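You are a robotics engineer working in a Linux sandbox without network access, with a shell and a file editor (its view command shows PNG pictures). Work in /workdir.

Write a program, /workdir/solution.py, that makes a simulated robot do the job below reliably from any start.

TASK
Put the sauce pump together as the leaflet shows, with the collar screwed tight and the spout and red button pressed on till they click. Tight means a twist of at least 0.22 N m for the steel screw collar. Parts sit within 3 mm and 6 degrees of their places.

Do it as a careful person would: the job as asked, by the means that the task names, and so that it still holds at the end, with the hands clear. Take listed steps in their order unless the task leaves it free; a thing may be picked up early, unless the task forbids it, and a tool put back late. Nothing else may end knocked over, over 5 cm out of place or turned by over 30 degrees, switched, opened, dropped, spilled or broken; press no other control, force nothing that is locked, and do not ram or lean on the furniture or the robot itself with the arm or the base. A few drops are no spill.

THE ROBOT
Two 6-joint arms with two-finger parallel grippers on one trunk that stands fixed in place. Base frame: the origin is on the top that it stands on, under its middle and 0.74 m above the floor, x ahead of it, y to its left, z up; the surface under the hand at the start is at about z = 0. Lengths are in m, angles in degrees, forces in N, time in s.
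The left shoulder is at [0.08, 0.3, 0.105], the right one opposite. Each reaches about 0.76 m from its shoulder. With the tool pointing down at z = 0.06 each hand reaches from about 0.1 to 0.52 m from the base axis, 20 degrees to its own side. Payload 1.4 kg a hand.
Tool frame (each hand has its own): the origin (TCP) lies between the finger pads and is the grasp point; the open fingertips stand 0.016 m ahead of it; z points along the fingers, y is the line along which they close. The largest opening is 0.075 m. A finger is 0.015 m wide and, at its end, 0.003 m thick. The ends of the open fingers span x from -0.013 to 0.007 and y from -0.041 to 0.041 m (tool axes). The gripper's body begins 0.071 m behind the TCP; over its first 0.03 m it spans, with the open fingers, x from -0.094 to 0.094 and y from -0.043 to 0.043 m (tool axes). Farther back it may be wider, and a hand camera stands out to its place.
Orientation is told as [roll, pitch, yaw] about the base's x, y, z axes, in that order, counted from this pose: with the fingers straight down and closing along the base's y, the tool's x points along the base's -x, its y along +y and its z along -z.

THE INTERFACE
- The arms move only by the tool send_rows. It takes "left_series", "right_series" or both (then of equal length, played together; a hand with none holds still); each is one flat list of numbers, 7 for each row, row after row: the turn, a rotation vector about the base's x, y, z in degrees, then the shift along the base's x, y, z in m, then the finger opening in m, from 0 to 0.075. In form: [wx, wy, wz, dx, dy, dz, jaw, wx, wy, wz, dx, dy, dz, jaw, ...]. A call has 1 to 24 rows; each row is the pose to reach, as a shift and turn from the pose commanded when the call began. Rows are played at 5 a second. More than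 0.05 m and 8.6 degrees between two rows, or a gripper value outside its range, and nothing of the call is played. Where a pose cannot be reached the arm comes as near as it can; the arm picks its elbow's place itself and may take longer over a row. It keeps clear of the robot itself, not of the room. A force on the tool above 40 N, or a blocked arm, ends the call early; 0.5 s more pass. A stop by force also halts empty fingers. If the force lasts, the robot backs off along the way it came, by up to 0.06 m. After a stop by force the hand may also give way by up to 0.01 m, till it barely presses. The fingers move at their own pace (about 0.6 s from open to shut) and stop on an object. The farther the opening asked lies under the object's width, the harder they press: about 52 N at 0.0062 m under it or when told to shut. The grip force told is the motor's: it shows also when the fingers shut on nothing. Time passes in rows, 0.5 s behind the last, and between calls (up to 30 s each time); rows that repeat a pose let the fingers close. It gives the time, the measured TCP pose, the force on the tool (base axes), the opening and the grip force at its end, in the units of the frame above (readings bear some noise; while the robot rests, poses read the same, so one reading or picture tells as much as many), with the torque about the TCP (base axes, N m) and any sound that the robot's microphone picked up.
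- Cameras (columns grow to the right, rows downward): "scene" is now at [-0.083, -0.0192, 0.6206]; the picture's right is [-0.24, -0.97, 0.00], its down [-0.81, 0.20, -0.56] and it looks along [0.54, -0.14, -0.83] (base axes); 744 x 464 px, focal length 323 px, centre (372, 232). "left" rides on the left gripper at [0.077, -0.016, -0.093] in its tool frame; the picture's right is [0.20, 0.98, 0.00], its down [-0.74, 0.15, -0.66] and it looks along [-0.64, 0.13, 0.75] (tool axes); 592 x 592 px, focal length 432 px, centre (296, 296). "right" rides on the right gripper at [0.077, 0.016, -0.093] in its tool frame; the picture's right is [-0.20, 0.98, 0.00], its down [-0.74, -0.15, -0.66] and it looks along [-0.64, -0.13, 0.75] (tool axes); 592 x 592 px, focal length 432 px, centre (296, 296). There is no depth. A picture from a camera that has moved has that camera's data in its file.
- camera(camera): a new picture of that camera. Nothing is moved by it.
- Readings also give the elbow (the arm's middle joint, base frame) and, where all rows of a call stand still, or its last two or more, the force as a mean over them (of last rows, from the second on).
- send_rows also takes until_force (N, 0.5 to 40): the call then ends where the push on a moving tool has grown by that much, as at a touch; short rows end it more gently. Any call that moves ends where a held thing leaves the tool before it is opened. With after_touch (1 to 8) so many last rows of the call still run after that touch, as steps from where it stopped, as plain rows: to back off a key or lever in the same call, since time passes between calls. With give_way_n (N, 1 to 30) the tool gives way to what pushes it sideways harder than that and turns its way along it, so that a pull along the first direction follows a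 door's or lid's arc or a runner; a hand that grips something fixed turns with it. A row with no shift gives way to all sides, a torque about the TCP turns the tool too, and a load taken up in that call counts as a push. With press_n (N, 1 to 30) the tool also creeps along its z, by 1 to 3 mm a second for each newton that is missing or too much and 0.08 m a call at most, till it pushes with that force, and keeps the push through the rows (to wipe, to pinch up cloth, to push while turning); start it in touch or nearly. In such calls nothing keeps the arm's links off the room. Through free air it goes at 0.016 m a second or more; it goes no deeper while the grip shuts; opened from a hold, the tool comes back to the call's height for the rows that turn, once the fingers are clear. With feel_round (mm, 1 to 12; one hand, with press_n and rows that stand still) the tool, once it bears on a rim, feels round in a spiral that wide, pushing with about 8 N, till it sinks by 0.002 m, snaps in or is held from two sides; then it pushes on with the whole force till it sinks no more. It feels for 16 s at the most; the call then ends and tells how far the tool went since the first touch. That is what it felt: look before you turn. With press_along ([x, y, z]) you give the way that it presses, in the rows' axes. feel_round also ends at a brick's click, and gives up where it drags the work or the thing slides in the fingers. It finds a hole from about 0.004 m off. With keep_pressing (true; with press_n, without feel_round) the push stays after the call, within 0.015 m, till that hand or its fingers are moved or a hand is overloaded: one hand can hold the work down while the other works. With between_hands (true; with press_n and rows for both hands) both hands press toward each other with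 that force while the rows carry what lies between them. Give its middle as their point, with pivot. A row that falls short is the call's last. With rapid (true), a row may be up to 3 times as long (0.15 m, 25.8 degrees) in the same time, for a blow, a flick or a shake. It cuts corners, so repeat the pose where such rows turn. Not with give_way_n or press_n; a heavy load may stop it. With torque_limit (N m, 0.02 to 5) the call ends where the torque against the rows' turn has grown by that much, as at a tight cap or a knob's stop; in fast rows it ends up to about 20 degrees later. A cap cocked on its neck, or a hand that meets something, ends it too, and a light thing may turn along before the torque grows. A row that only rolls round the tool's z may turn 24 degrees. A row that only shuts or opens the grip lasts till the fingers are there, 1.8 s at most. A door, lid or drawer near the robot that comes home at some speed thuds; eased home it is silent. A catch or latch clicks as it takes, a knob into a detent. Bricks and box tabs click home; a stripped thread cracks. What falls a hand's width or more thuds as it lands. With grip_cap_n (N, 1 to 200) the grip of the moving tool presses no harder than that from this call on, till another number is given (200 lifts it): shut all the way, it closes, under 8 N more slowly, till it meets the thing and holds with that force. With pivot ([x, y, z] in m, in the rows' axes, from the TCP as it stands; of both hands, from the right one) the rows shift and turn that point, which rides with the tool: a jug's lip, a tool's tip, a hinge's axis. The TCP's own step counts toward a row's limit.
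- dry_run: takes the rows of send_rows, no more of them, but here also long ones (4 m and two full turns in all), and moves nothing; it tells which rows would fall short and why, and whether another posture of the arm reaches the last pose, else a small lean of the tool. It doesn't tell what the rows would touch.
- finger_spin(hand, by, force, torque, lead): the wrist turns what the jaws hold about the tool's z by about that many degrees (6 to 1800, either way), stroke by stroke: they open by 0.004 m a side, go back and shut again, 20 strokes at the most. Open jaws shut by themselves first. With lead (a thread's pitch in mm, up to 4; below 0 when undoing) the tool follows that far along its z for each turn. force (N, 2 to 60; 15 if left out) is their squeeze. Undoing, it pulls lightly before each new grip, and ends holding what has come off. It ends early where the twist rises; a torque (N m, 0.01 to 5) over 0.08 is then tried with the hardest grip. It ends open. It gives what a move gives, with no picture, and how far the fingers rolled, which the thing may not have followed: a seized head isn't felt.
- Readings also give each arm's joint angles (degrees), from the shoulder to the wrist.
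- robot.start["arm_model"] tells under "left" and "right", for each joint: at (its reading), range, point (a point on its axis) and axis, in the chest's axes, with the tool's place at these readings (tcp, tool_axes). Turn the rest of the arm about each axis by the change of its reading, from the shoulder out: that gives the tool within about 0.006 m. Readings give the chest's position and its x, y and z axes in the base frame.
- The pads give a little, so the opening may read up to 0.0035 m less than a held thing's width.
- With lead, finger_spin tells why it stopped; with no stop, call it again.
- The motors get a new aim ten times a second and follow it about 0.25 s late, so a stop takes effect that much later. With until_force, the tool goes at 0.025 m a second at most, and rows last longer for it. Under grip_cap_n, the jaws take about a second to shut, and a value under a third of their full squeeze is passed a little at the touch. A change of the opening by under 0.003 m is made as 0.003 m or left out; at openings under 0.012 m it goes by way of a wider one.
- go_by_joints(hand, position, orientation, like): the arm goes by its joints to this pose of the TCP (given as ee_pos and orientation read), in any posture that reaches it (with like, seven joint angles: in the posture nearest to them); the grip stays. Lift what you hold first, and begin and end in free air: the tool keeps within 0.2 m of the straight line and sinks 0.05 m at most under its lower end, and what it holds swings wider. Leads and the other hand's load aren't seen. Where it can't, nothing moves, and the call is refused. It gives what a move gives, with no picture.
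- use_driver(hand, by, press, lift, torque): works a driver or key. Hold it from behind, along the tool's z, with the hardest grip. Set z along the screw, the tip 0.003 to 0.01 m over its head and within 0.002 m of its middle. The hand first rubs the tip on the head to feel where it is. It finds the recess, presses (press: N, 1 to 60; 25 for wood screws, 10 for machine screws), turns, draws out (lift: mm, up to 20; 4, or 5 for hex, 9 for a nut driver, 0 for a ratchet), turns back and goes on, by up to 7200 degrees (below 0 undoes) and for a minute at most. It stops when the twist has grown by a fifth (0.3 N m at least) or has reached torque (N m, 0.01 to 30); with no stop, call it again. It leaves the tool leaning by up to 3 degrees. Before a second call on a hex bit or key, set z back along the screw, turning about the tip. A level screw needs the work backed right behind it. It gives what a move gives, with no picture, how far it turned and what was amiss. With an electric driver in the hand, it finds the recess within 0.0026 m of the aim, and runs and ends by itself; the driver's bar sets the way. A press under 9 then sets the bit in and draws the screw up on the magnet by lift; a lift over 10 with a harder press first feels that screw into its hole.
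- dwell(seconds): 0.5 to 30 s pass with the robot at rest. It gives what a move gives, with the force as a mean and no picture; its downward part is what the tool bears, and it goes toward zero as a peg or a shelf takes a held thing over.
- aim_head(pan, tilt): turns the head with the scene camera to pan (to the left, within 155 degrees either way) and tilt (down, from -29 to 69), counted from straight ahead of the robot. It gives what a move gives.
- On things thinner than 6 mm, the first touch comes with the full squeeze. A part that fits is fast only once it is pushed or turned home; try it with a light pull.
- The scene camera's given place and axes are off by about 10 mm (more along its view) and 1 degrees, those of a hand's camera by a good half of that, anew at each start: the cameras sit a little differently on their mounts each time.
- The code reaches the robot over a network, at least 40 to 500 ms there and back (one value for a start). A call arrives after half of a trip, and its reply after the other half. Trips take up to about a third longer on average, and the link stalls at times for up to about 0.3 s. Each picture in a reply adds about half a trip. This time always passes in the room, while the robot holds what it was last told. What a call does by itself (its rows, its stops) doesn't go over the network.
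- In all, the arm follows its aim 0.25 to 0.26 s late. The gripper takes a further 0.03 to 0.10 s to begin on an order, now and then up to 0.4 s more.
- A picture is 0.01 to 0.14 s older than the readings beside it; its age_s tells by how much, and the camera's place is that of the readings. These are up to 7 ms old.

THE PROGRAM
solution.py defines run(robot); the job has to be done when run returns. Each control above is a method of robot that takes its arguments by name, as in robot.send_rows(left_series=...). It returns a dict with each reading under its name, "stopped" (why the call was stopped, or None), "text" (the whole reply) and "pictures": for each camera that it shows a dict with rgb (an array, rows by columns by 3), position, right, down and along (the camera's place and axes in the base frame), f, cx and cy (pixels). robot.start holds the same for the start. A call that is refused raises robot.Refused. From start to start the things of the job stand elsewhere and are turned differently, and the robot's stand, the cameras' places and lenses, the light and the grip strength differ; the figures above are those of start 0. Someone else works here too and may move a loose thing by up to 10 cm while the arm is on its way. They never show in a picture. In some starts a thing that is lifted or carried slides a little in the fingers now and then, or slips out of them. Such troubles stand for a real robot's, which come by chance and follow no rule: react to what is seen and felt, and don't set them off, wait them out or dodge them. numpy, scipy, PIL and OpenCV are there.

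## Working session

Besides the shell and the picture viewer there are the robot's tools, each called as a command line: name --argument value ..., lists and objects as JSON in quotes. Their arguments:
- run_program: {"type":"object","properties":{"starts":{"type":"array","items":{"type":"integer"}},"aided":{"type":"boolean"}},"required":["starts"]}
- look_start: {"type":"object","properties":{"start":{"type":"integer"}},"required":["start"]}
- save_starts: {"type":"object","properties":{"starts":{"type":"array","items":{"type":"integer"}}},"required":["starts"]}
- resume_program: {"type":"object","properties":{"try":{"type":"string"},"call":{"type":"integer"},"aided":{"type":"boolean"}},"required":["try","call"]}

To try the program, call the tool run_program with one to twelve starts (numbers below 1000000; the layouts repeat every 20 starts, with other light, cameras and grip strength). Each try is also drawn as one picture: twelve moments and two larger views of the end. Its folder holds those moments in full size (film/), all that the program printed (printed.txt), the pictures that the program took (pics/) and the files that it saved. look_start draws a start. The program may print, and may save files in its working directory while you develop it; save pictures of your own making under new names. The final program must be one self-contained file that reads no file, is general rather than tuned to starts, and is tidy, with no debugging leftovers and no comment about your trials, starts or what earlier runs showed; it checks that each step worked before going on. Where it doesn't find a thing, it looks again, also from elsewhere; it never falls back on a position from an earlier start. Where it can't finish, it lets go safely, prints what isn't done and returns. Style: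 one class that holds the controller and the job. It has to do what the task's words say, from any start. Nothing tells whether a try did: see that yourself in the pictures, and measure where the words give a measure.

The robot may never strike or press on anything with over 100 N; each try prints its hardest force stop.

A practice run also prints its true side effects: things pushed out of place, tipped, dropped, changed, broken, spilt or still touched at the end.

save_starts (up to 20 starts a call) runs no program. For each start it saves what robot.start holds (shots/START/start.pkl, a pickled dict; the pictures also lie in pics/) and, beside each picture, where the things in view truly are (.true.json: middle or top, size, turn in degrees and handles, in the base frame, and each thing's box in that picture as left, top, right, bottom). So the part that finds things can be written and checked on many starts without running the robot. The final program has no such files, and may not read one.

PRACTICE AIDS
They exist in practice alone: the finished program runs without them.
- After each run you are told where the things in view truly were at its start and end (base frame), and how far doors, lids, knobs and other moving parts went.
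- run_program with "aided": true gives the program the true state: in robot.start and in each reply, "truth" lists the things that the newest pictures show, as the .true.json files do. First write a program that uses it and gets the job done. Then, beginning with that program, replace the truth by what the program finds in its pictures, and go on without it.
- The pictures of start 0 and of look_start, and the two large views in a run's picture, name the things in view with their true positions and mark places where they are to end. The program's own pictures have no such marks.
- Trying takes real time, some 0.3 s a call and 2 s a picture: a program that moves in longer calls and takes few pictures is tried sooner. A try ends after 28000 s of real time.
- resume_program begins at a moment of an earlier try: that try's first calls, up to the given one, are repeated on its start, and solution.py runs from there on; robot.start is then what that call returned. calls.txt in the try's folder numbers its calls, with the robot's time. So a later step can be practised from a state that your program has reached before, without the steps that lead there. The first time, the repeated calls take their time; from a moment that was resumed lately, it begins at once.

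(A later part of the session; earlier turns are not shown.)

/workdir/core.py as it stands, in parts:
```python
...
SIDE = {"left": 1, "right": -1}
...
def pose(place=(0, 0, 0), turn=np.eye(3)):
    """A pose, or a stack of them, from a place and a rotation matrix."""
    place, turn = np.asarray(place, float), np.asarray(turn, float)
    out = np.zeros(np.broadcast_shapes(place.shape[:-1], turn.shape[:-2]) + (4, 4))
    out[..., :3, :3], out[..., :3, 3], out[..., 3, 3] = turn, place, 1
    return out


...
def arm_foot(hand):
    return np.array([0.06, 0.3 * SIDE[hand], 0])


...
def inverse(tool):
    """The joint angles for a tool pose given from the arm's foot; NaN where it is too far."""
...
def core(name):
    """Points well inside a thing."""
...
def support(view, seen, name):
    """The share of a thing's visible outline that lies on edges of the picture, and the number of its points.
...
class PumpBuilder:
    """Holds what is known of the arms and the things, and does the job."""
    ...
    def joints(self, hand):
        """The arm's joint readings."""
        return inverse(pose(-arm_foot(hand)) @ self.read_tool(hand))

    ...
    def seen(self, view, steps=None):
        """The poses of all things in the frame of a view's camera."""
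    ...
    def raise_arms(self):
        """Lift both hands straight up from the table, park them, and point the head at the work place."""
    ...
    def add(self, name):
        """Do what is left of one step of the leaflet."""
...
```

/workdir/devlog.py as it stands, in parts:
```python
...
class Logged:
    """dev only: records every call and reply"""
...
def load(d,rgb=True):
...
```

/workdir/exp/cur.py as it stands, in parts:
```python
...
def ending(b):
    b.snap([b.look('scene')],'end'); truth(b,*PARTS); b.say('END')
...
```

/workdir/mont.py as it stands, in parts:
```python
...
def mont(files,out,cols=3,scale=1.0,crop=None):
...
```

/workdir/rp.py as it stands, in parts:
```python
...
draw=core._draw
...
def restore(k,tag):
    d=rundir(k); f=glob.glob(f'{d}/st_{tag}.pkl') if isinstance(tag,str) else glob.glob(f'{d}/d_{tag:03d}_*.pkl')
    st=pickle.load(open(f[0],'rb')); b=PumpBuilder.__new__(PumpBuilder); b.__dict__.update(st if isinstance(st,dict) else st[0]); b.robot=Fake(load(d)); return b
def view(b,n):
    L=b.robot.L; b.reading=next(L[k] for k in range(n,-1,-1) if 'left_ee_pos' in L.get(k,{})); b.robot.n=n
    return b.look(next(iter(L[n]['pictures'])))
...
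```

View /workdir/runs/049_start1035/film.png

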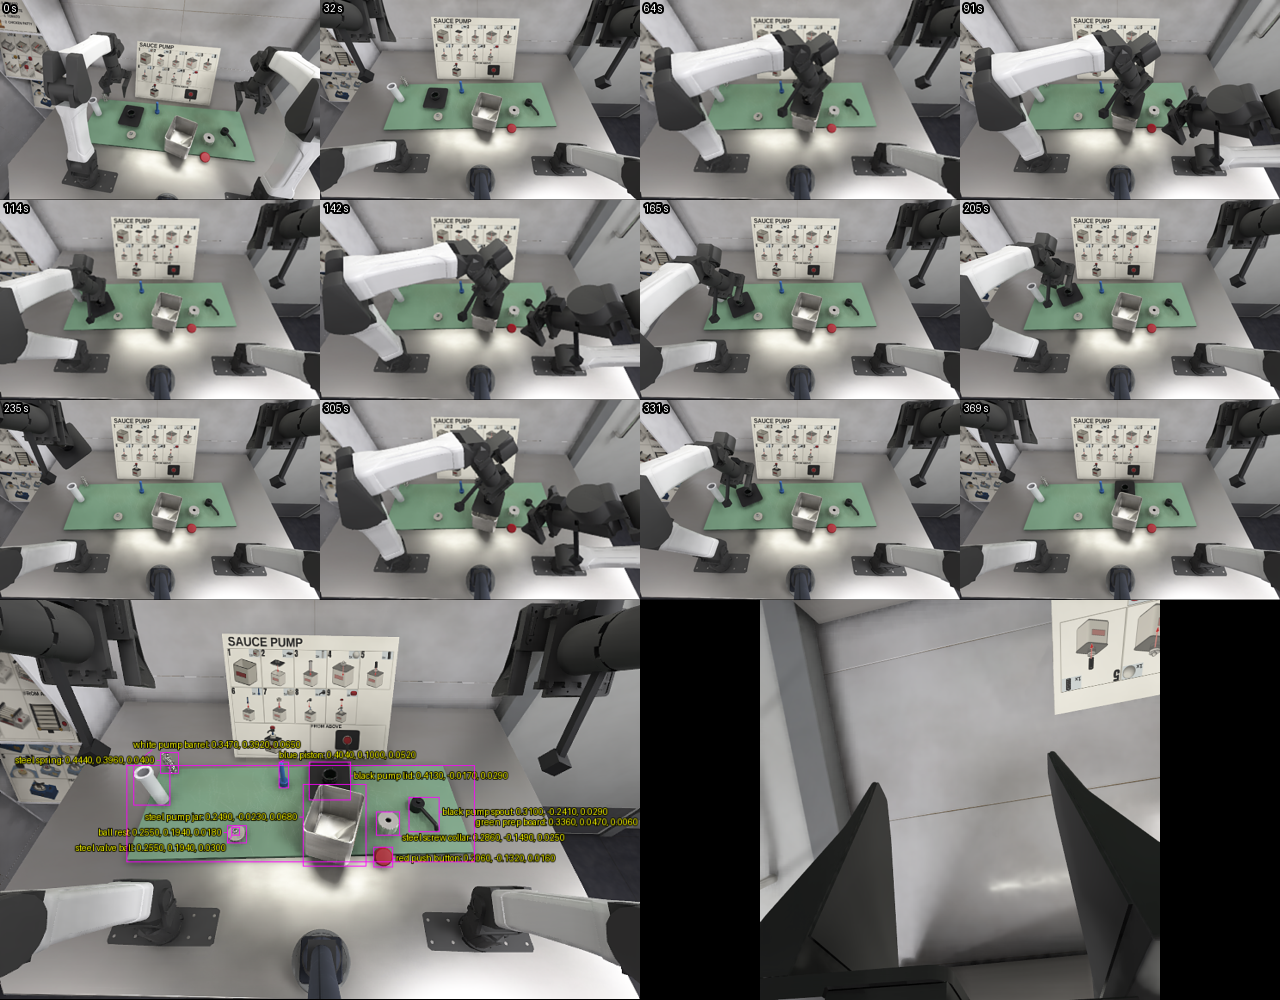

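```bash
cd /workdir; ls runs/049_start1035/pics | tr '\n' ' '; grep -n camera runs/049_start1035/calls.txt | head -40 | tr '\n' ';'; cat mont.py; cat rp.py; cat dev.py
```

```text
000_left.json 000_left.png 000_right.json 000_right.png 000_scene.json 000_scene.png 007_left.json 007_left.png 010_left.json 010_left.png 012_left.json 012_left.png 014_left.json 014_left.png 017_left.json 017_left.png 019_right.json 019_right.png 022_right.json 022_right.png 024_right.json 024_right.png 026_right.json 026_right.png 029_right.json 029_right.png 031_scene.json 031_scene.png 034_left.json 034_left.png 035_scene.json 035_scene.png 044_scene.json 044_scene.png 045_left.json 045_left.png 046_right.json 046_right.png 049_left.json 049_left.png 050_right.json 050_right.png 056_scene.json 056_scene.png 060_scene.json 060_scene.png 061_left.json 061_left.png 062_right.json 062_right.png 069_left.json 069_left.png 070_right.json 070_right.png 075_scene.json 075_scene.png 085_left.json 085_left.png 086_scene.json 086_scene.png 095_scene.json 095_scene.png 096_left.json 096_left.png 097_right.json 097_right.png 105_left.json 105_left.png 106_right.json 106_right.png 111_scene.json 111_scene.png 120_left.json 120_left.png 121_scene.json 121_scene.png 129_scene.json 129_scene.png 130_left.json 130_left.png 131_right.json 131_right.png 134_left.json 134_left.png 135_right.json 135_right.png 140_scene.json 140_scene.png 149_left.json 149_left.png 150_scene.json 150_scene.png 158_scene.json 158_scene.png 159_left.json 159_left.png 160_right.json 160_right.png 165_left.json 165_left.png 166_right.json 166_right.png 171_scene.json 171_scene.png 179_left.json 179_left.png 180_scene.json 180_scene.png 190_scene.json 190_scene.png 191_left.json 191_left.png 192_right.json 192_right.png 195_left.json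 195_left.png 196_right.json 196_right.png 200_scene.json 200_scene.png 208_left.json 208_left.png 209_scene.json 209_scene.png 218_scene.json 218_scene.png 219_left.json 219_left.png 220_right.json 220_right.png 223_left.json 223_left.png 224_right.json 224_right.png 228_scene.json 228_scene.png 236_left.json 236_left.png 237_scene.json 237_scene.png 244_scene.json 244_scene.png 245_left.json 245_left.png 246_right.json 246_right.png 249_left.json 249_left.png 250_right.json 250_right.png 6:6 8.3 s camera;8:8 10.6 s camera;10:10 12.4 s camera;12:12 14.5 s camera;14:14 16.4 s camera;16:16 19.9 s camera;18:18 22.1 s camera;20:20 24.0 s camera;22:22 26.1 s camera;24:24 28.0 s camera;26:26 31.5 s camera;28:28 54.0 s camera;29:29 54.1 s camera;36:36 68.8 s camera;37:37 69.0 s camera;38:38 69.2 s camera;41:41 73.5 s camera;42:42 73.6 s camera;46:46 82.3 s camera;49:49 90.5 s camera;50:50 90.8 s camera;51:51 90.9 s camera;57:57 98.0 s camera;58:58 98.1 s camera;62:62 107.0 s camera;70:70 119.9 s camera;71:71 120.0 s camera;78:78 135.2 s camera;79:79 135.4 s camera;80:80 135.5 s camera;87:87 143.5 s camera;88:88 143.6 s camera;92:92 152.1 s camera;100:100 165.1 s camera;101:101 165.2 s camera;108:108 180.1 s camera;109:109 180.3 s camera;110:110 180.4 s camera;113:113 184.3 s camera;114:114 184.4 s camera;import sys,cv2,numpy as np,glob,os
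def mont(files,out,cols=3,scale=1.0,crop=None):
    ims=[]
    for f in files:
        im=cv2.imread(f) if isinstance(f,str) else f
        if crop: im=im[crop[1]:crop[3],crop[0]:crop[2]]
        if scale!=1: im=cv2.resize(im,None,fx=scale,fy=scale,interpolation=cv2.INTER_AREA if scale<1 else cv2.INTER_CUBIC)
        im=im.copy()
        if isinstance(f,str): cv2.putText(im,os.path.basename(f)[:-4],(3,14),0,0.5,(0,255,255),1)
        ims.append(im)
    H=max(i.shape[0] for i in ims);W=max(i.shape[1] for i in ims)
    rows=(len(ims)+cols-1)//cols
    o=np.zeros((rows*H,cols*W,3),np.uint8)
    for k,i in enumerate(ims): o[k//cols*H:k//cols*H+i.shape[0],k%cols*W:k%cols*W+i.shape[1]]=i
    cv2.imwrite(out,o)
if __name__=='__main__':
    d=sys.argv[1]; cols=int(sys.argv[2]); sc=float(sys.argv[3])
    fs=[]
    for a in sys.argv[4:]: fs+=sorted(glob.glob(f'{d}/pics/{int(a):03d}_*.png'))
    mont(fs,'/workdir/v/m.png',cols,sc)
from core import *; import core; from devlog import load, rgb; import pickle, glob
from mont import mont
draw=core._draw
class Fake:
    def __init__(s,L): s.L={n:r for n,nm,kw,r in L}; s.start=L[0][3]; s.n=0
    def camera(s,camera): return {'pictures':{camera:rgb(s.L[s.n]['pictures'][camera])}}
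def rundir(k): return sorted(glob.glob(f'/workdir/runs/*_start{k}'))[-1] if isinstance(k,int) else '/workdir/runs/'+k
def restore(k,tag):
    d=rundir(k); f=glob.glob(f'{d}/st_{tag}.pkl') if isinstance(tag,str) else glob.glob(f'{d}/d_{tag:03d}_*.pkl')
    st=pickle.load(open(f[0],'rb')); b=PumpBuilder.__new__(PumpBuilder); b.__dict__.update(st if isinstance(st,dict) else st[0]); b.robot=Fake(load(d)); return b
def view(b,n):
    L=b.robot.L; b.reading=next(L[k] for k in range(n,-1,-1) if 'left_ee_pos' in L.get(k,{})); b.robot.n=n
    return b.look(next(iter(L[n]['pictures'])))
def cams(b): return [(n,next(iter(r['pictures']))) for n,r in b.robot.L.items() if r['pictures'] and n]
def true(b,n): 
    L=b.robot.L; return {t['name'].split()[-1]:t for k in range(n+1) for t in L.get(k,{}).get('truth') or []}
from devlog import Logged
import pickle, os, time, resource
_T0=time.time()
np.set_printoptions(suppress=True,precision=1,linewidth=200,legacy='1.25')
def _say(self,*a):
    if isinstance(self.robot,Logged):
        with open('dev.txt','a') as f: print(f"[{self.robot.n} {self.reading['t']:.0f}s]",*a,*([f"wall {time.time()-_T0:.0f} cpu {time.process_time():.0f} mem {resource.getrusage(0).ru_maxrss//1024}"] if a[0] in('MARK','END') else []),file=f)
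    elif os.environ.get('SAY'): print(*a)
def _state(self): return {k:v for k,v in self.__dict__.items() if k not in('robot','reading','views','note')}
def _mark(self,tag):
    if isinstance(self.robot,Logged):
        pickle.dump(_state(self),open(f'st_{tag}.pkl','wb')); self.say('MARK',tag)
def _draw(b,view,names=None,sc=2,steps=None,cover=False):
    im=view.rgb[:,:,::-1].astype(np.uint8).copy()
    if cover: im[view.cover<5]=im[view.cover<5]//2+np.uint8([60,0,0])
    im=cv2.resize(im,None,fx=sc,fy=sc,interpolation=cv2.INTER_CUBIC); seen=b.seen(view,steps)
    for n in names or seen:
        for u in traced(view,seen,n)[1]: cv2.circle(im,tuple(np.round(((u+.5)*sc-.5)*16).astype(int)),int(16*.45*max(1,sc/2)),(255,0,255),-1,cv2.LINE_AA,4)
    return im
def _snap(self,views,tag,names=None):
    if isinstance(self.robot,Logged):
        cv2.imwrite(f'd_{self.robot.n:03d}_{tag}.jpg',np.hstack([cv2.resize(_draw(self,v,names,sc=1),(592,592)) if v.camera=='scene' else _draw(self,v,names,sc=1) for v in views]))
        pickle.dump((_state(self),[{k:w for k,w in v.__dict__.items() if k not in('rgb','layers','cover')} for v in views]),open(f'd_{self.robot.n:03d}_{tag}.pkl','wb'))
def _resume(robot,path,n):
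    b=PumpBuilder.__new__(PumpBuilder); st=pickle.load(open(path,'rb')); b.__dict__.update(st if isinstance(st,dict) else st[0]); b.robot=Logged(robot); b.__dict__.setdefault('heading',dict.fromkeys(SIDE,np.zeros(6))); b.reading=robot.start; b.robot.n=n; return b
def _tell(self,hand,tag=''):
    r=self.reading; rest=' '.join(dict.fromkeys(l for l in r['text'].split('\n') if not l.startswith(('left_','right_','t:','chest','head','left joints','right joints'))))
    self.say(tag,'tcp',self.tool(hand)[:3,3]*1000,'F',np.array(r.get(hand+'_mean force',r[hand+'_contact_force'])),'T',np.array(r[hand+'_wrist_torque'])*100,'w %.1f g %.0f'%(r[hand+'_width']*1000,r[hand+'_grasp_force']),'|',rest[:300])
PumpBuilder.say=_say; PumpBuilder.mark=_mark; PumpBuilder.snap=_snap; PumpBuilder.tell=_tell
import fcntl, ctypes, gc
_survey=PumpBuilder.survey
def _trim(): gc.collect(); ctypes.CDLL('libc.so.6').malloc_trim(0)
def _locked(self):
    if not isinstance(self.robot,Logged): return _survey(self)
    f=open(f'/tmp/survey{os.getpid()%997%3}.lock','w'); fcntl.flock(f,fcntl.LOCK_EX)
    try: _survey(self)
    finally: _trim(); f.close()
PumpBuilder.survey=_locked
_mark0=PumpBuilder.mark
PumpBuilder.mark=lambda self,tag:(_trim(),_mark0(self,tag))
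```

```bash
cd /workdir && python3 mont.py runs/049_start1035 4 0.7 45 46 49 50 61 62 69 70 96 97 105 106
```

```text
(no output)
```

View /workdir/v/m.png

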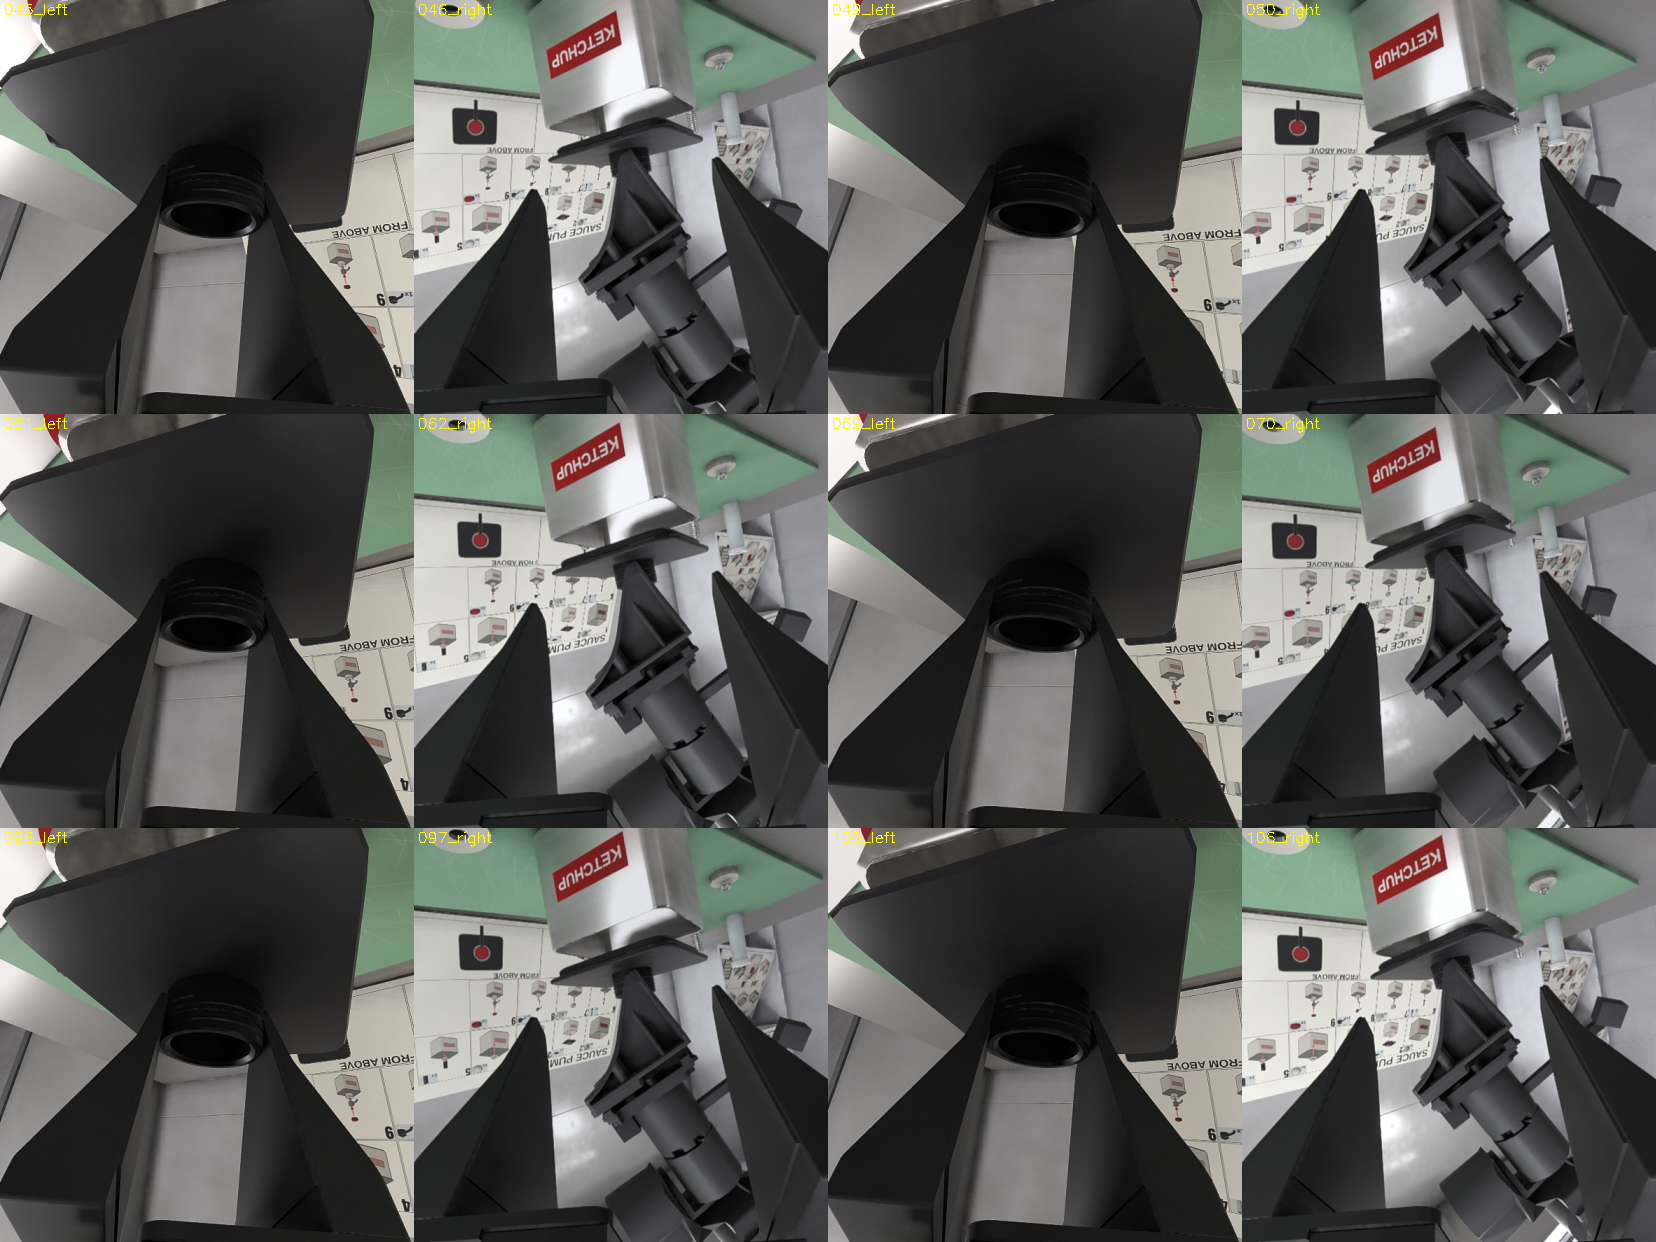

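```bash
cd /workdir && export OMP_NUM_THREADS=1 OPENBLAS_NUM_THREADS=1 && sh mk.sh <<'E'
def run(robot):
    b=PumpBuilder(Logged(robot))
    b.raise_arms()
    b.add('jar'); b.mark('jar')
    try: b.add('lid')
    except RuntimeError as e: b.say('TROUBLE',e)
    ending(b)
E
sed -n '/^def suits/,/^def /p;/^def colours/,/^def /p;/^def core/,/^def /p;/^COLOUR/,/^$/p' src/a_geom.py src/b_vision.py
```

```text
def core(name):
    """Points well inside a thing."""
    out = []
    for piece in SHAPES[name]:
        ring = rim(piece.radius, piece.a, piece.b, 0.012 + piece.b / 3)[0] * 0.7
        heights = np.linspace(piece.low, piece.high, 3 + int((piece.high - piece.low) / 0.015))[1:-1]
        out += [without(piece, at_height(ring, height)) for height in heights]
    return np.vstack(out)


@lru_cache(maxsize=64)
def size(name):
def colours(view):
    """How well each pixel suits each of the things' colours, from 0 to 1."""
    red, green, blue = cv2.split(blur(view.rgb, 0.6))
    top = np.maximum(np.maximum(red, green), blue)
    out = {"red": ramp((red - np.maximum(green, blue)) / (red + 20), 0.15, 0.35),
           "green": ramp((green - (red + blue) / 2) / (green + 20), 0.07, 0.14),
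           "blue": ramp((blue - red) / (blue + 20), 0.27, 0.45),
           "black": ramp(top / np.percentile(top, 70), 0.56, 0.4)}
    out["pale"] = 1 - np.maximum.reduce(list(out.values()))
    out["steel"] = 1 - np.maximum(np.maximum(out["red"], out["blue"]), (out["black"] + out["green"]) / 2)
    return {name: image.astype(np.float32) for name, image in out.items()}


COLOUR = {"board": "green", "leaflet": "pale", "jar": "steel", "lid": "black", "barrel": "pale", "rest": "pale",
COLOUR = {"board": "green", "leaflet": "pale", "jar": "steel", "lid": "black", "barrel": "pale", "rest": "pale",
          "ball": "steel", "spring": "steel", "piston": "blue", "collar": "steel", "spout": "black", "button": "red"}
          "ball": "steel", "spring": "steel", "piston": "blue", "collar": "steel", "spout": "black", "button": "red"}



def suits(view, name, scale):
def suits(view, name, scale):
    """How well each pixel suits a thing, from 0 to 1."""
    return colours(view)[COLOUR[name]] * coils(view, scale) if name == "spring" else colours(view)[COLOUR[name]]


def cover_hull(view, points, margin):
```

run_program --starts '[1035]' --aided true

```text
start 1035: the program ran to its end; ended at 72 s after 45 calls; force stops 0; side effects: pump lid is still touched; picture: runs/050_start1035/film.png
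truly, at the start (base frame, m): steel pump jar middle [0.249, -0.023, 0.068], turned -16.0 degrees; black pump lid middle [0.358, 0.223, 0.029], turned 179.0 degrees; white pump barrel middle [0.347, 0.392, 0.065], turned -145.0 degrees; steel valve ball middle [0.255, 0.194, 0.03], turned -87.0 degrees; steel spring middle [0.444, 0.396, 0.04], turned 49.0 degrees; blue piston middle [0.404, 0.1, 0.052], turned -31.0 degrees; steel screw collar middle [0.286, -0.149, 0.025], turned -40.0 degrees; black pump spout middle [0.31, -0.241, 0.029], turned -62.0 degrees; red push button middle [0.206, -0.132, 0.016], turned 88.0 degrees; ball rest middle [0.255, 0.194, 0.018], turned -87.0 degrees; green prep board middle [0.336, 0.047, 0.006], turned -87.0 degrees; sauce pump leaflet middle [0.6, 0.036, 0.133], turned -90.0 degrees
truly, at the end (base frame, m): steel pump jar middle [0.249, -0.023, 0.068], turned -16.0 degrees; black pump lid middle [0.251, -0.024, 0.147], turned 164.0 degrees; white pump barrel middle [0.347, 0.392, 0.065], turned -145.0 degrees; steel valve ball middle [0.255, 0.194, 0.03], turned -87.0 degrees; steel spring middle [0.444, 0.396, 0.04], turned 49.0 degrees; blue piston middle [0.404, 0.1, 0.052], turned -31.0 degrees; steel screw collar middle [0.286, -0.149, 0.025], turned -40.0 degrees; black pump spout middle [0.31, -0.241, 0.029], turned -62.0 degrees; red push button middle [0.206, -0.132, 0.016], turned 88.0 degrees; green prep board middle [0.336, 0.047, 0.006], turned -87.0 degrees; ball rest middle [0.255, 0.194, 0.018], turned -87.0 degrees; sauce pump leaflet middle [0.6, 0.036, 0.133], turned -90.0 degrees
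```

```bash
cd /workdir && export OMP_NUM_THREADS=1 OPENBLAS_NUM_THREADS=1 && cat runs/050_start1035/dev.txt | cut -c1-260; ls runs/050_start1035; cat > t11.py <<'E'
from rp import *
import sys
d='050_start1035'
ims=[]
for f in sorted(glob.glob('runs/'+d+'/d_*sight_*.pkl')):
    n=int(f.split('/d_')[1][:3])
    b=restore(d,n); vs=[view(b,n-1),view(b,n)]
    for v in vs:
        s=b.seen(v)
        mc=core.misfit_colour
        a=support(v,s,'jar'); m=mc(v,s,'jar',s['jar'])
        core.misfit_colour=lambda *a:0
        print(n,v.camera,np.round(a[0],2),a[1],'misfit',round(float(m),2),'nocol',round(support(v,s,'jar')[0],2))
        core.misfit_colour=mc
        ims.append(draw(b,v,sc=1))
mont(ims,'v/m.png',2,1.3)
E
python3 t11.py
```

```text
[26 31s] find lid scene 112 [352.7 215.9  12. ]
[26 31s] find jar scene 111 [240.8 -28.8  12. ]
[26 31s] find lid scene 514 [361.2 223.2  12. ]
[26 31s] find jar scene 920 [251.3 -22.5  12. ]
[26 31s] find button scene 97 [ 210.8 -132.2    9.2]
[26 31s] find piston scene 216 [406.8 100.9  12. ]
[26 31s] find spout scene 175 [ 339.1 -225.8   12. ]
[26 31s] find barrel scene 211 [349.9 393.8  12. ]
[26 31s] find collar scene 109 [ 288.2 -149.6   12. ]
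[26 31s] find rest scene 60 [257.2 194.7  12. ]
[26 31s] find spring scene 43 [447.9 397.5  12. ]
[26 31s] MARK survey wall 52 cpu 17 mem 520
[26 31s] MARK jar wall 52 cpu 17 mem 520
[26 31s] take lid left 0.98 lean 25 False
[29 50s] seen 0.85 [-0.4  0.1  0. ] [ 0.4 -0.  -0.1 -0.1 -0.5 -0.4  2.7  1.   1.4]
[34 58s] shut tcp [357.4 224.6  42.5] F [0.8 0.2 0.1] T [-1.  1. -2.] w 38.1 g 50 | 
[36 63s] watch right 0.98 50.0 50.0 0.3 0.99
[40 67s] sight grip [ 0.4  0.  -0.6] [-0.   0.1  0. ] jar [0.5 0.5] tool [ 1.   0.1 -1.1] [76 68 71 74 71 74] at [  1.1   1.9 130.6]
[44 72s] sight grip [-0.  0. -0.] [-0.1 -0.   0. ] jar [ 0.  -1.9] tool [ 0.6 -1.7 -0.4] [76 41 53 12 53 12] at [  2.7  -1.9 118.6]
[44 72s] TROUBLE the lid doesn't show over the pump
[45 72s] TRUE jar [0.249, -0.023, 0.068] yaw -16.0 tilt 0 [0.012, 0.124]
[45 72s] TRUE lid [0.251, -0.024, 0.147] yaw 164.0 tilt 4 [0.125, 0.17]
[45 72s] TRUE barrel [0.347, 0.392, 0.065] yaw -145.0 tilt 0 [0.012, 0.117]
[45 72s] TRUE ball [0.255, 0.194, 0.03] yaw -87.0 tilt 0 [0.022, 0.038]
[45 72s] TRUE spring [0.444, 0.396, 0.04] yaw 49.0 tilt 0 [0.012, 0.067]
[45 72s] TRUE piston [0.404, 0.1, 0.052] yaw -31.0 tilt 0 [0.012, 0.092]
[45 72s] TRUE collar [0.286, -0.149, 0.025] yaw -40.0 tilt 0 [0.012, 0.038]
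[45 72s] TRUE spout [0.31, -0.241, 0.029] yaw -62.0 tilt 0 [0.012, 0.046]
[45 72s] TRUE button [0.206, -0.132, 0.016] yaw 88.0 tilt 30 [-0.001, 0.033]
[45 72s] END wall 100 cpu 21 mem 520
calls.txt
d_026_survey.jpg
d_026_survey.pkl
d_029_take_lid.jpg
d_029_take_lid.pkl
d_040_sight_lid.jpg
d_040_sight_lid.pkl
d_044_sight_lid.jpg
d_044_sight_lid.pkl
d_045_end.jpg
d_045_end.pkl
dev.txt
film
film.png
log.pkl
pics
printed.txt
solution.py
st_jar.pkl
st_survey.pkl
40 left 0.71 37 misfit 0.0 nocol 0.71
40 right 0.75 281 misfit 0.14 nocol 0.75
44 left 0.54 54 misfit 0.07 nocol 0.54
44 right 0.13 242 misfit 0.17 nocol 0.13
```

View /workdir/v/m.png

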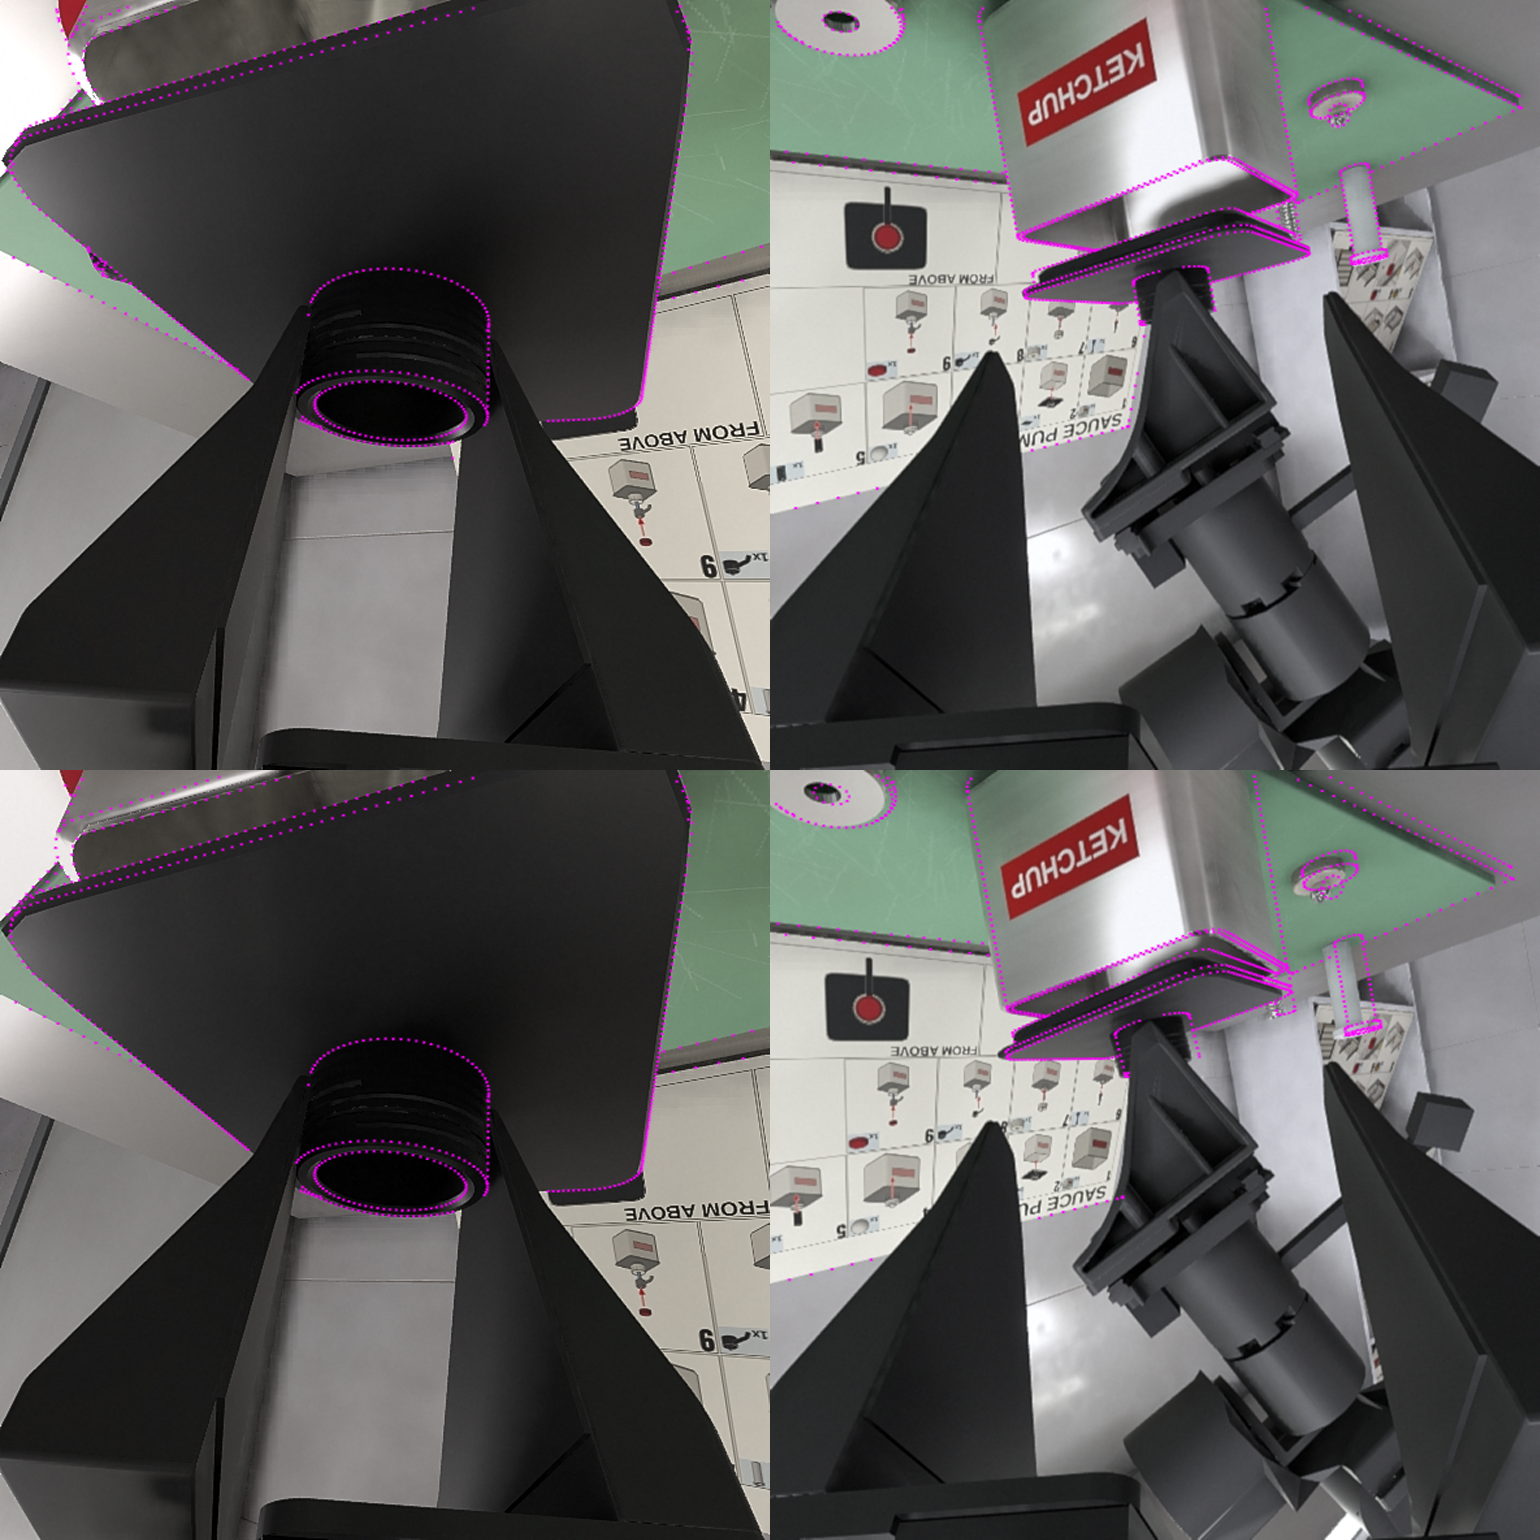

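```bash
cd /workdir && export OMP_NUM_THREADS=1 OPENBLAS_NUM_THREADS=1 && python3 - <<'E'
from rp import *
np.set_printoptions(precision=4)
L=load('runs/050_start1035')
for n,nm,kw,r in L:
    if n>=35 and n<=45:
        print(n,nm,[k for k in kw], r.get('t'), r.get('right_joint angles'), r.get('right_ee_pos'), r.get('right_orientation'), r.get('right_contact_force'))
        for c,p in r['pictures'].items(): print('    ',c,p.get('age_s'),np.round(p['position'],4))
        if 'right_series' in kw: print('    rows',np.array(kw['right_series']).reshape(-1,7)[-3:])
E
cat src/c_motion.py
```

```text
35 send_rows ['left_series'] 59.0 [-0.9, -22.9, 0.0, 80.6, 69.1, 89.1, -0.6] [0.3186, -0.3018, 0.3505] [0.2, -53.1, 0.1] [-0.6, 0.8, 0.3]
36 send_rows ['left_series'] 62.9 [-0.9, -22.9, 0.0, 80.6, 69.1, 89.1, -0.6] [0.3186, -0.3018, 0.3506] [0.2, -53.2, 0.1] [0.4, 0.8, -0.4]
37 send_rows ['right_series'] 67.2 [70.7, -52.3, 0.0, 125.7, 62.9, 104.1, 12.4] [0.1433, -0.1575, 0.1928] [-1.9, -45.5, 53.3] [2.2, -0.4, 0.6]
    rows [[-5.4929  6.4327 51.187  -0.1743  0.1436 -0.1596  0.075 ]
 [-5.4929  6.4327 51.187  -0.1743  0.1436 -0.1596  0.075 ]
 [-5.4929  6.4327 51.187  -0.1743  0.1436 -0.1596  0.075 ]]
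38 camera ['camera'] None None None None None
     scene 0.031 [-0.0791  0.0001  0.6224]
39 camera ['camera'] None None None None None
     left 0.017 [0.1723 0.0588 0.2274]
40 camera ['camera'] None None None None None
     right 0.032 [ 0.0564 -0.2425  0.2023]
41 send_rows ['left_series'] 70.6 [71.1, -52.2, 0.0, 125.7, 62.9, 104.4, 12.6] [0.1428, -0.1572, 0.1928] [-2.0, -45.5, 53.6] [1.5, -0.1, -0.2]
42 send_rows ['left_series'] 71.6 [71.1, -52.2, 0.0, 125.7, 62.9, 104.4, 12.6] [0.1428, -0.1572, 0.1928] [-2.0, -45.5, 53.6] [1.5, -1.1, -0.4]
43 camera ['camera'] None None None None None
     left 0.037 [0.1693 0.0587 0.2075]
44 camera ['camera'] None None None None None
     right 0.029 [ 0.0559 -0.2422  0.2021]
45 camera ['camera'] None None None None None
     scene 0.019 [-0.0791  0.0001  0.6224]


# ------------------------------------------------------------------------------------------ the robot

def stance(hand, swing, reach, height, lean, roll=0):
    """A tool pose told from the arm's foot; swing and roll count towards the other arm."""
    swing, roll = -SIDE[hand] * swing, -SIDE[hand] * roll
    return pose(arm_foot(hand) + spin(Z, swing) @ (reach * X) + height * Z, tool_turn(swing, lean) @ spin(Z, roll))


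def handy(frame):
    """A place on a thing's side of the table that the hands reach with ease."""
    return 0.32, np.clip(frame[1, 3], -0.2, 0.2)


def way_to_take(merit=0, hand=None, start=None, hold=None, stopover=None):
    """How good a way to take a part is, by which hand, from which pose, in which hold, and where it is set down."""
    return SimpleNamespace(merit=merit, hand=hand, start=start, hold=hold, stopover=stopover)


PARKED, TUCKED = (0, 0.26, 0.35, 53), (0, 0.15, 0.24, 35)
SURVEY = ((25, 0.22, 0.24, 27, 0), (65, 0.24, 0.23, 27, 40), (62, 0.43, 0.25, 38, 0), (45, 0.31, 0.22, 23, -40))
LOOKOUTS = ((-30, 0.18, 0.2, 20, 80), (-10, 0.22, 0.2, 15, 100), (10, 0.22, 0.2, 15, 100), (70, 0.18, 0.2, 30, 100),
            (70, 0.4, 0.2, 20, 0), (60, 0.28, 0.2, 15, -20), (20, 0.28, 0.2, 15, 20))
BACK_OFF, LIFT = pose(-0.06 * Z), pose(0.025 * Z)
WORK_PLACE = (0.28, 0)
HOVER = 0.02
BLOCKED = 0.008  # a hand that stays so far from its goal has met something
DETOUR = 0.7  # what a way by a stopover is worth beside a direct one
CLEAR = 20  # how clearly a thing has to show for a search to end
NECK = 0.137 * Z
MAST = beads((0, 0, 0.03), (-0.06, 0, 0.5), 10, 0.085)
STIFFNESS = np.radians([80, 80, 80, 10, 10, 10])  # N m for each degree
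FRICTION = np.array([0.1, 0.18, 0.18, 0.16, 0.16, 0.12])
FINDING_ORDER = ("lid", "jar", "button", "piston", "spout", "barrel", "collar", "rest", "spring")
LANDMARKS = ("board", "leaflet")
SCENE_SPREAD = np.array([0.01, 0.01, 0.015, 1, 1, 1])
ARM_SPREAD = np.array([1, 0.7, 0.7, 5, 1, 3, 0.003, 0.003, 0.003])
PLAY_SPREAD = np.array([0.001, 0.001, 0.001, 0.3, 0.3, 0.3])
DRIFT_SPREAD = np.array([0.5, 0.3, 0.3, 0.4, 0.4, 0.4, 0.002, 0.002, 0.002])
PUMP_SPREAD = np.array([0.003, 0.003, 0, 0, 0, 2])
SEAT_SPREAD = np.array([0.002, 0.002, 0.003, 2, 2, 2])
THREAD, PITCH = 0.0095, 0.003
LID_PLAY = 1.6  # how far the lid turns on the jar when the collar is tightened
TIGHT = 0.36  # N m: the twist asked for, with a margin for the joints' friction


class PumpBuilder:
    """Holds what is known of the arms and the things, and does the job."""

    def __init__(self, robot):
        self.robot, self.reading = robot, robot.start
        self.opening = dict.fromkeys(SIDE, OPEN)
        self.first_joints = {hand: self.joints(hand) for hand in SIDE}
        self.trim = {hand: np.zeros(9) for hand in SIDE}  # six joint offsets and a shift of the arm
        self.calibrated = dict(self.trim)  # the trim that suits all postures
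        self.told_mount = {hand: inv(self.read_tool(hand)) @ told_pose(robot.start["pictures"][hand]) for hand in SIDE}
        self.mount = {"scene": np.eye(4), **self.told_mount}
        self.aimed = dict(self.first_joints)  # the joint readings that each arm was last sent to
        self.heading = dict.fromkeys(SIDE, np.zeros(6))  # the way that each joint last turned
        self.things = {}  # name: pose
        self.refuted = {}  # name: places where a close look didn't show the thing
        self.misses = []  # the hands and tool poses with which taking a part went wrong
        self.daring = 0  # how much nearer than usual a hand may come to its own arm
        self.built = []  # the names of the parts that are in their places
        self.load = None  # the hand that holds a part, its name, and its pose in the tool frame
        self.onlookers = tuple(SIDE)  # the two cameras that see the pump's top
        self.label_vote = 0  # how surely the jar's label is on the side where its pose has it
        self.clicks = 0
        self.failures = 0  # at the present part
        self.chance = np.random.default_rng(0)

    # ---- readings and true poses

    def act(self, control, **arguments):
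        """Use one of the robot's controls, listening for clicks and minding the load. Tells whether it ended early."""
        self.reading = getattr(self.robot, control)(**arguments)
        stopped = self.reading["stopped"] or ""
        self.clicks += any(sound in self.reading.get("heard", "") for sound in ("click", "snap"))
        if self.load:
            hand, name = self.load.hand, self.load.name
            if "left the tool" in stopped or self.reading[hand + "_width"] < 0.6 * self.load.width - 0.001:
                self.load = None
                raise RuntimeError(f"the {name} slipped out of the {hand} hand")
        return bool(stopped) or "out of reach" in self.reading["text"]

    def read_tool(self, hand):
        """The tool's pose as the robot reads it."""
        turn = Rotation.from_euler("xyz", self.reading[hand + "_orientation"], degrees=True).as_matrix()
        return pose(self.reading[hand + "_ee_pos"], turn @ tool_turn(0, 0))

    def joints(self, hand):
        """The arm's joint readings."""
        return inverse(pose(-arm_foot(hand)) @ self.read_tool(hand))

    def shift(self, hand, trim):
        """The shift that goes with an arm's joint offsets, which leave the start place of the tool about as read."""
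        first = self.first_joints[hand]
        return trim[..., 6:] + (forward(first)[0] - forward(first + trim[..., :6])[0])[..., :3, 3]

    def arm(self, hand, joints, step=0):
        """The true tool pose and the true ends of the links at these joint readings."""
        trim = self.trim[hand] + step
        shift, (tool, ends) = self.shift(hand, trim), forward(joints + trim[..., :6])
        shares = np.repeat([0, 0.5, 1], [5, 2, 3])[:, None]
        return pose(arm_foot(hand) + shift) @ tool, arm_foot(hand) + ends + shift[..., None, :] * shares

    def tool(self, hand):
        """The tool's true pose."""
        return self.arm(hand, self.joints(hand))[0]

    def solve(self, hand, tool):
        """The joint readings at which the tool truly has this pose."""
        return inverse(pose(-arm_foot(hand) - self.shift(hand, self.trim[hand])) @ tool) - self.trim[hand][:6]

    # ---- moves

    def play(self, hand, joints, touching=False, **options):
        """Go through these joint readings, one for each row. Tells whether the robot stopped early.

        In free air the rows count from where the tool has got to, which makes up for the arm's sag; in touch they
        count from its last aim. Friction holds each joint back by a little, so one that turns round is given that more.
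        """
        if np.isnan(joints).any():
            raise RuntimeError(f"the {hand} hand can't reach that far")
        joints = np.clip(joints, JOINT_LOW, JOINT_HIGH)
        joints = joint_way([self.aimed[hand] if touching else self.joints(hand), *joints, joints[-1]], 0.036)[1:]
        for first in range(0, len(joints), 24):
            start = self.aimed[hand] if touching or first else self.joints(hand)
            aims, before = np.array(joints[first:first + 24]), self.heading[hand]
            self.aimed[hand] = aims[-1].copy()
            for aim, change in zip(aims, np.diff([start, *aims], axis=0)):
                self.heading[hand] = np.where(np.abs(change) > 0.08, np.sign(change), self.heading[hand])
                aim += (self.heading[hand] - before) * FRICTION
            now, aims = forward(start)[0], forward(aims)[0]
            rows = np.c_[vector_of(aims @ inv(now)), (aims - now)[:, :3, 3], np.full(len(aims), self.opening[hand])]
            if self.act("send_rows", **{hand + "_series": rows.ravel().tolist()}, **options):
                self.heading[hand], self.aimed[hand] = np.zeros(6), self.joints(hand)
                self.tell(hand, 'STOPPED')  # dev
                return True
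        return False

    def line(self, hand, tools, step, turn=7):
        """Joint readings, a step and a turn apart at the most, that take the tool straight through these poses."""
        way = [tools[0]]
        for goal in tools[1:]:
            count = 1 + int(max(norm((goal - way[-1])[:3, 3]) / step, norm(vector_of(goal @ inv(way[-1]))) / turn))
            way.extend(between(way[-1], goal, np.arange(1, count + 1) / count))
        return self.solve(hand, np.array(way[1:]))

    def glide(self, hand, goal, step=0.025):
        """Move the tool in a straight line through free air."""
        return self.play(hand, self.line(hand, [self.tool(hand), goal], step))

    def press(self, hand, joints, point, force=0, **options):
        """Go through these joint readings in touch, with one of the tool's points bearing straight down.

        The joints are springs, so each one's aim is set beyond its place by its share of the force.
        """
        places = carry(self.arm(hand, joints[:, None] + np.eye(7)[:, 1:] / 1000)[0], point)
        levers = np.degrees(places[:, :1, 2] - places[:, 1:, 2]) * 1000
        return self.play(hand, joints + levers * force / STIFFNESS, True, **options)

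    def relax(self, hand, weight=0):
        """Stop pushing, or stop bearing a weight, where the hand has got to."""
        self.press(hand, self.joints(hand)[None].repeat(2, 0), np.zeros(3), weight)

    def bears(self, hand):
        """Whether the hand presses down on something."""
        return self.reading[hand + "_contact_force"][2] > 4.5

    def settle(self, hand, goal, point=(0, 0, 0), within=0.0009, step=0.006):
        """Bring the tool to a pose, and correct till one of its points is near enough. Tells how far off it ends."""
        for _ in range(7):
            self.glide(hand, goal, step)
            miss = norm(carry(goal - self.tool(hand), point) * (1, 1, 0.6))
            if not within < miss < BLOCKED or self.bears(hand):
                break
        return miss
```

```bash
cd /workdir && export OMP_NUM_THREADS=1 OPENBLAS_NUM_THREADS=1 && cat > t12.py <<'E'
from rp import *
np.set_printoptions(precision=2)
out=[]
for d in sorted(glob.glob('runs/04[67]_*'))+['runs/050_start1035']:
    L=load(d); prev=None; last={}
    for n,nm,kw,r in L:
        if 'left_ee_pos' not in r: continue
        if prev is not None:
            for h in SIDE:
                if h+'_series' in kw: last[h]=n; continue
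                dq=np.array(r[h+'_joint angles'])-prev[h+'_joint angles']
                if np.abs(dq).max()>0.25 and r[h+'_ee_pos'][2]<0.33: out.append((np.abs(dq).max(),d[5:],n,n-last.get(h,0),h,dq,np.array(r[h+'_joint angles'])))
        prev=r
print(len(out))
for o in sorted(out,key=lambda o:-o[0])[:25]: print(*o[1:])
b=restore('050_start1035',40)
for n in (40,44):
    v=view(b,n); print(n,v.joints['right'],inverse(pose(-arm_foot('right'))@v.told@inv(b.told_mount['right'])))
E
python3 t12.py
```

```text
26
047_start187 512 4 right [0.8 0.  0.  0.  0.  1.3 0.6] [ 39.  -43.4   0.   98.4  79.9  87.6   1.8]
046_start174 42 4 right [0.4 0.  0.  0.  0.  0.  1. ] [ 99.7 -54.1   0.  124.3  74.2 125.8  33.8]
047_start186 163 4 right [-0.4  0.   0.   0.1  0.  -0.9 -0.2] [ 45.8 -54.2   0.  114.7  64.4  96.2   7.6]
046_start174 97 4 right [0.7 0.  0.  0.  0.  0.2 0.1] [ 55.  -56.6   0.  117.1  72.   86.   -5.8]
047_start185 161 11 left [-0.1 -0.6  0.   0.5 -0.5 -0.1 -0.2] [ 61.8 -44.2   0.  118.5  57.9 106.7  15.1]
047_start187 116 4 right [0.5 0.  0.  0.  0.  0.6 0.2] [ 36.1 -55.4   0.  121.4  68.8  84.6  -0.3]
046_start172 74 16 right [0.5 0.  0.  0.  0.  0.3 0.3] [ 48.  -54.3   0.  119.4  67.1  80.5  -7.7]
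046_start175 39 4 right [0.5 0.  0.  0.  0.  0.2 0.1] [ 68.7 -52.3   0.  125.7  62.9 101.8  11.2]
046_start175 67 4 right [-0.5  0.1  0.   0.   0.1  0.1  0.1] [ 67.9 -49.3   0.  118.6  66.5 102.8  11.1]
046_start175 93 4 right [0.5 0.  0.  0.  0.  0.3 0.2] [ 68.5 -47.3   0.  115.   68.3 101.9  10.9]
047_start186 79 4 right [-0.4  0.   0.   0.   0.  -0.5  0. ] [ 43.7 -55.1   0.  117.3  62.5  93.8   5.9]
047_start186 199 4 right [-0.5  0.   0.   0.   0.  -0.1  0. ] [ 44.9 -45.4   0.   98.8  71.5  95.    6.6]
047_start187 185 4 right [ 0.5  0.   0.   0.  -0.1  0.3  0.1] [ 33.5 -54.5   0.  119.5  69.7  82.4  -2.5]
046_start171 160 4 left [-0.1 -0.3  0.   0.4 -0.2  0.   0. ] [ 80.  -32.    0.  112.7  53.4 110.4  23.8]
046_start175 123 4 right [0.4 0.  0.  0.  0.  0.4 0.2] [ 69.5 -48.4   0.  116.2  68.1 103.7  11.8]
046_start175 158 4 right [0.4 0.  0.  0.  0.  0.3 0.1] [ 67.2 -48.3   0.  115.6  68.2 101.4   9.6]
047_start180 49 14 right [-0.4 -0.2  0.   0.  -0.2 -0.1 -0.3] [ 77.5 -54.9   0.  125.7  70.5 121.8  35.8]
046_start172 39 4 right [0.  0.  0.  0.1 0.  0.  0.4] [110.6 -52.5   0.  120.1  83.6 131.7  48.1]
047_start186 115 4 right [-0.4  0.   0.   0.   0.  -0.3  0. ] [ 43.4 -53.8   0.  114.7  63.9  94.    6.4]
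050_start1035 41 4 right [0.4 0.1 0.  0.  0.  0.3 0.2] [ 71.1 -52.2   0.  125.7  62.9 104.4  12.6]
046_start174 165 4 left [ 0.1  0.   0.   0.  -0.1  0.3  0.1] [ 69.2 -33.7   0.  101.7  67.5  95.9   3.6]
047_start180 35 1 left [-0.1  0.1  0.  -0.3  0.2  0.   0. ] [57.3 33.6  0.  51.9 67.8 89.1 -0.1]
046_start174 120 4 right [0.3 0.  0.  0.  0.  0.  0. ] [ 52.8 -56.3   0.  116.8  71.9  83.5  -7.9]
046_start177 235 14 left [ 0.1  0.3  0.  -0.2  0.   0.2  0.2] [ 76.3 -36.6   0.   99.8  69.8 107.5  16.5]
047_start186 358 1 right [ 0.   0.   0.  -0.3  0.   0.   0. ] [ 34.3  -5.6   0.   83.7  64.1  76.7 -16.3]
40 [ 70.66 -52.24  35.63  62.87 -14.15  12.46] [ 70.46 -52.23  35.66  62.88 -14.1   12.34]
44 [ 70.96 -52.23  35.62  62.89 -14.24  12.46] [ 71.   -52.21  35.71  62.83 -14.28  12.51]
```

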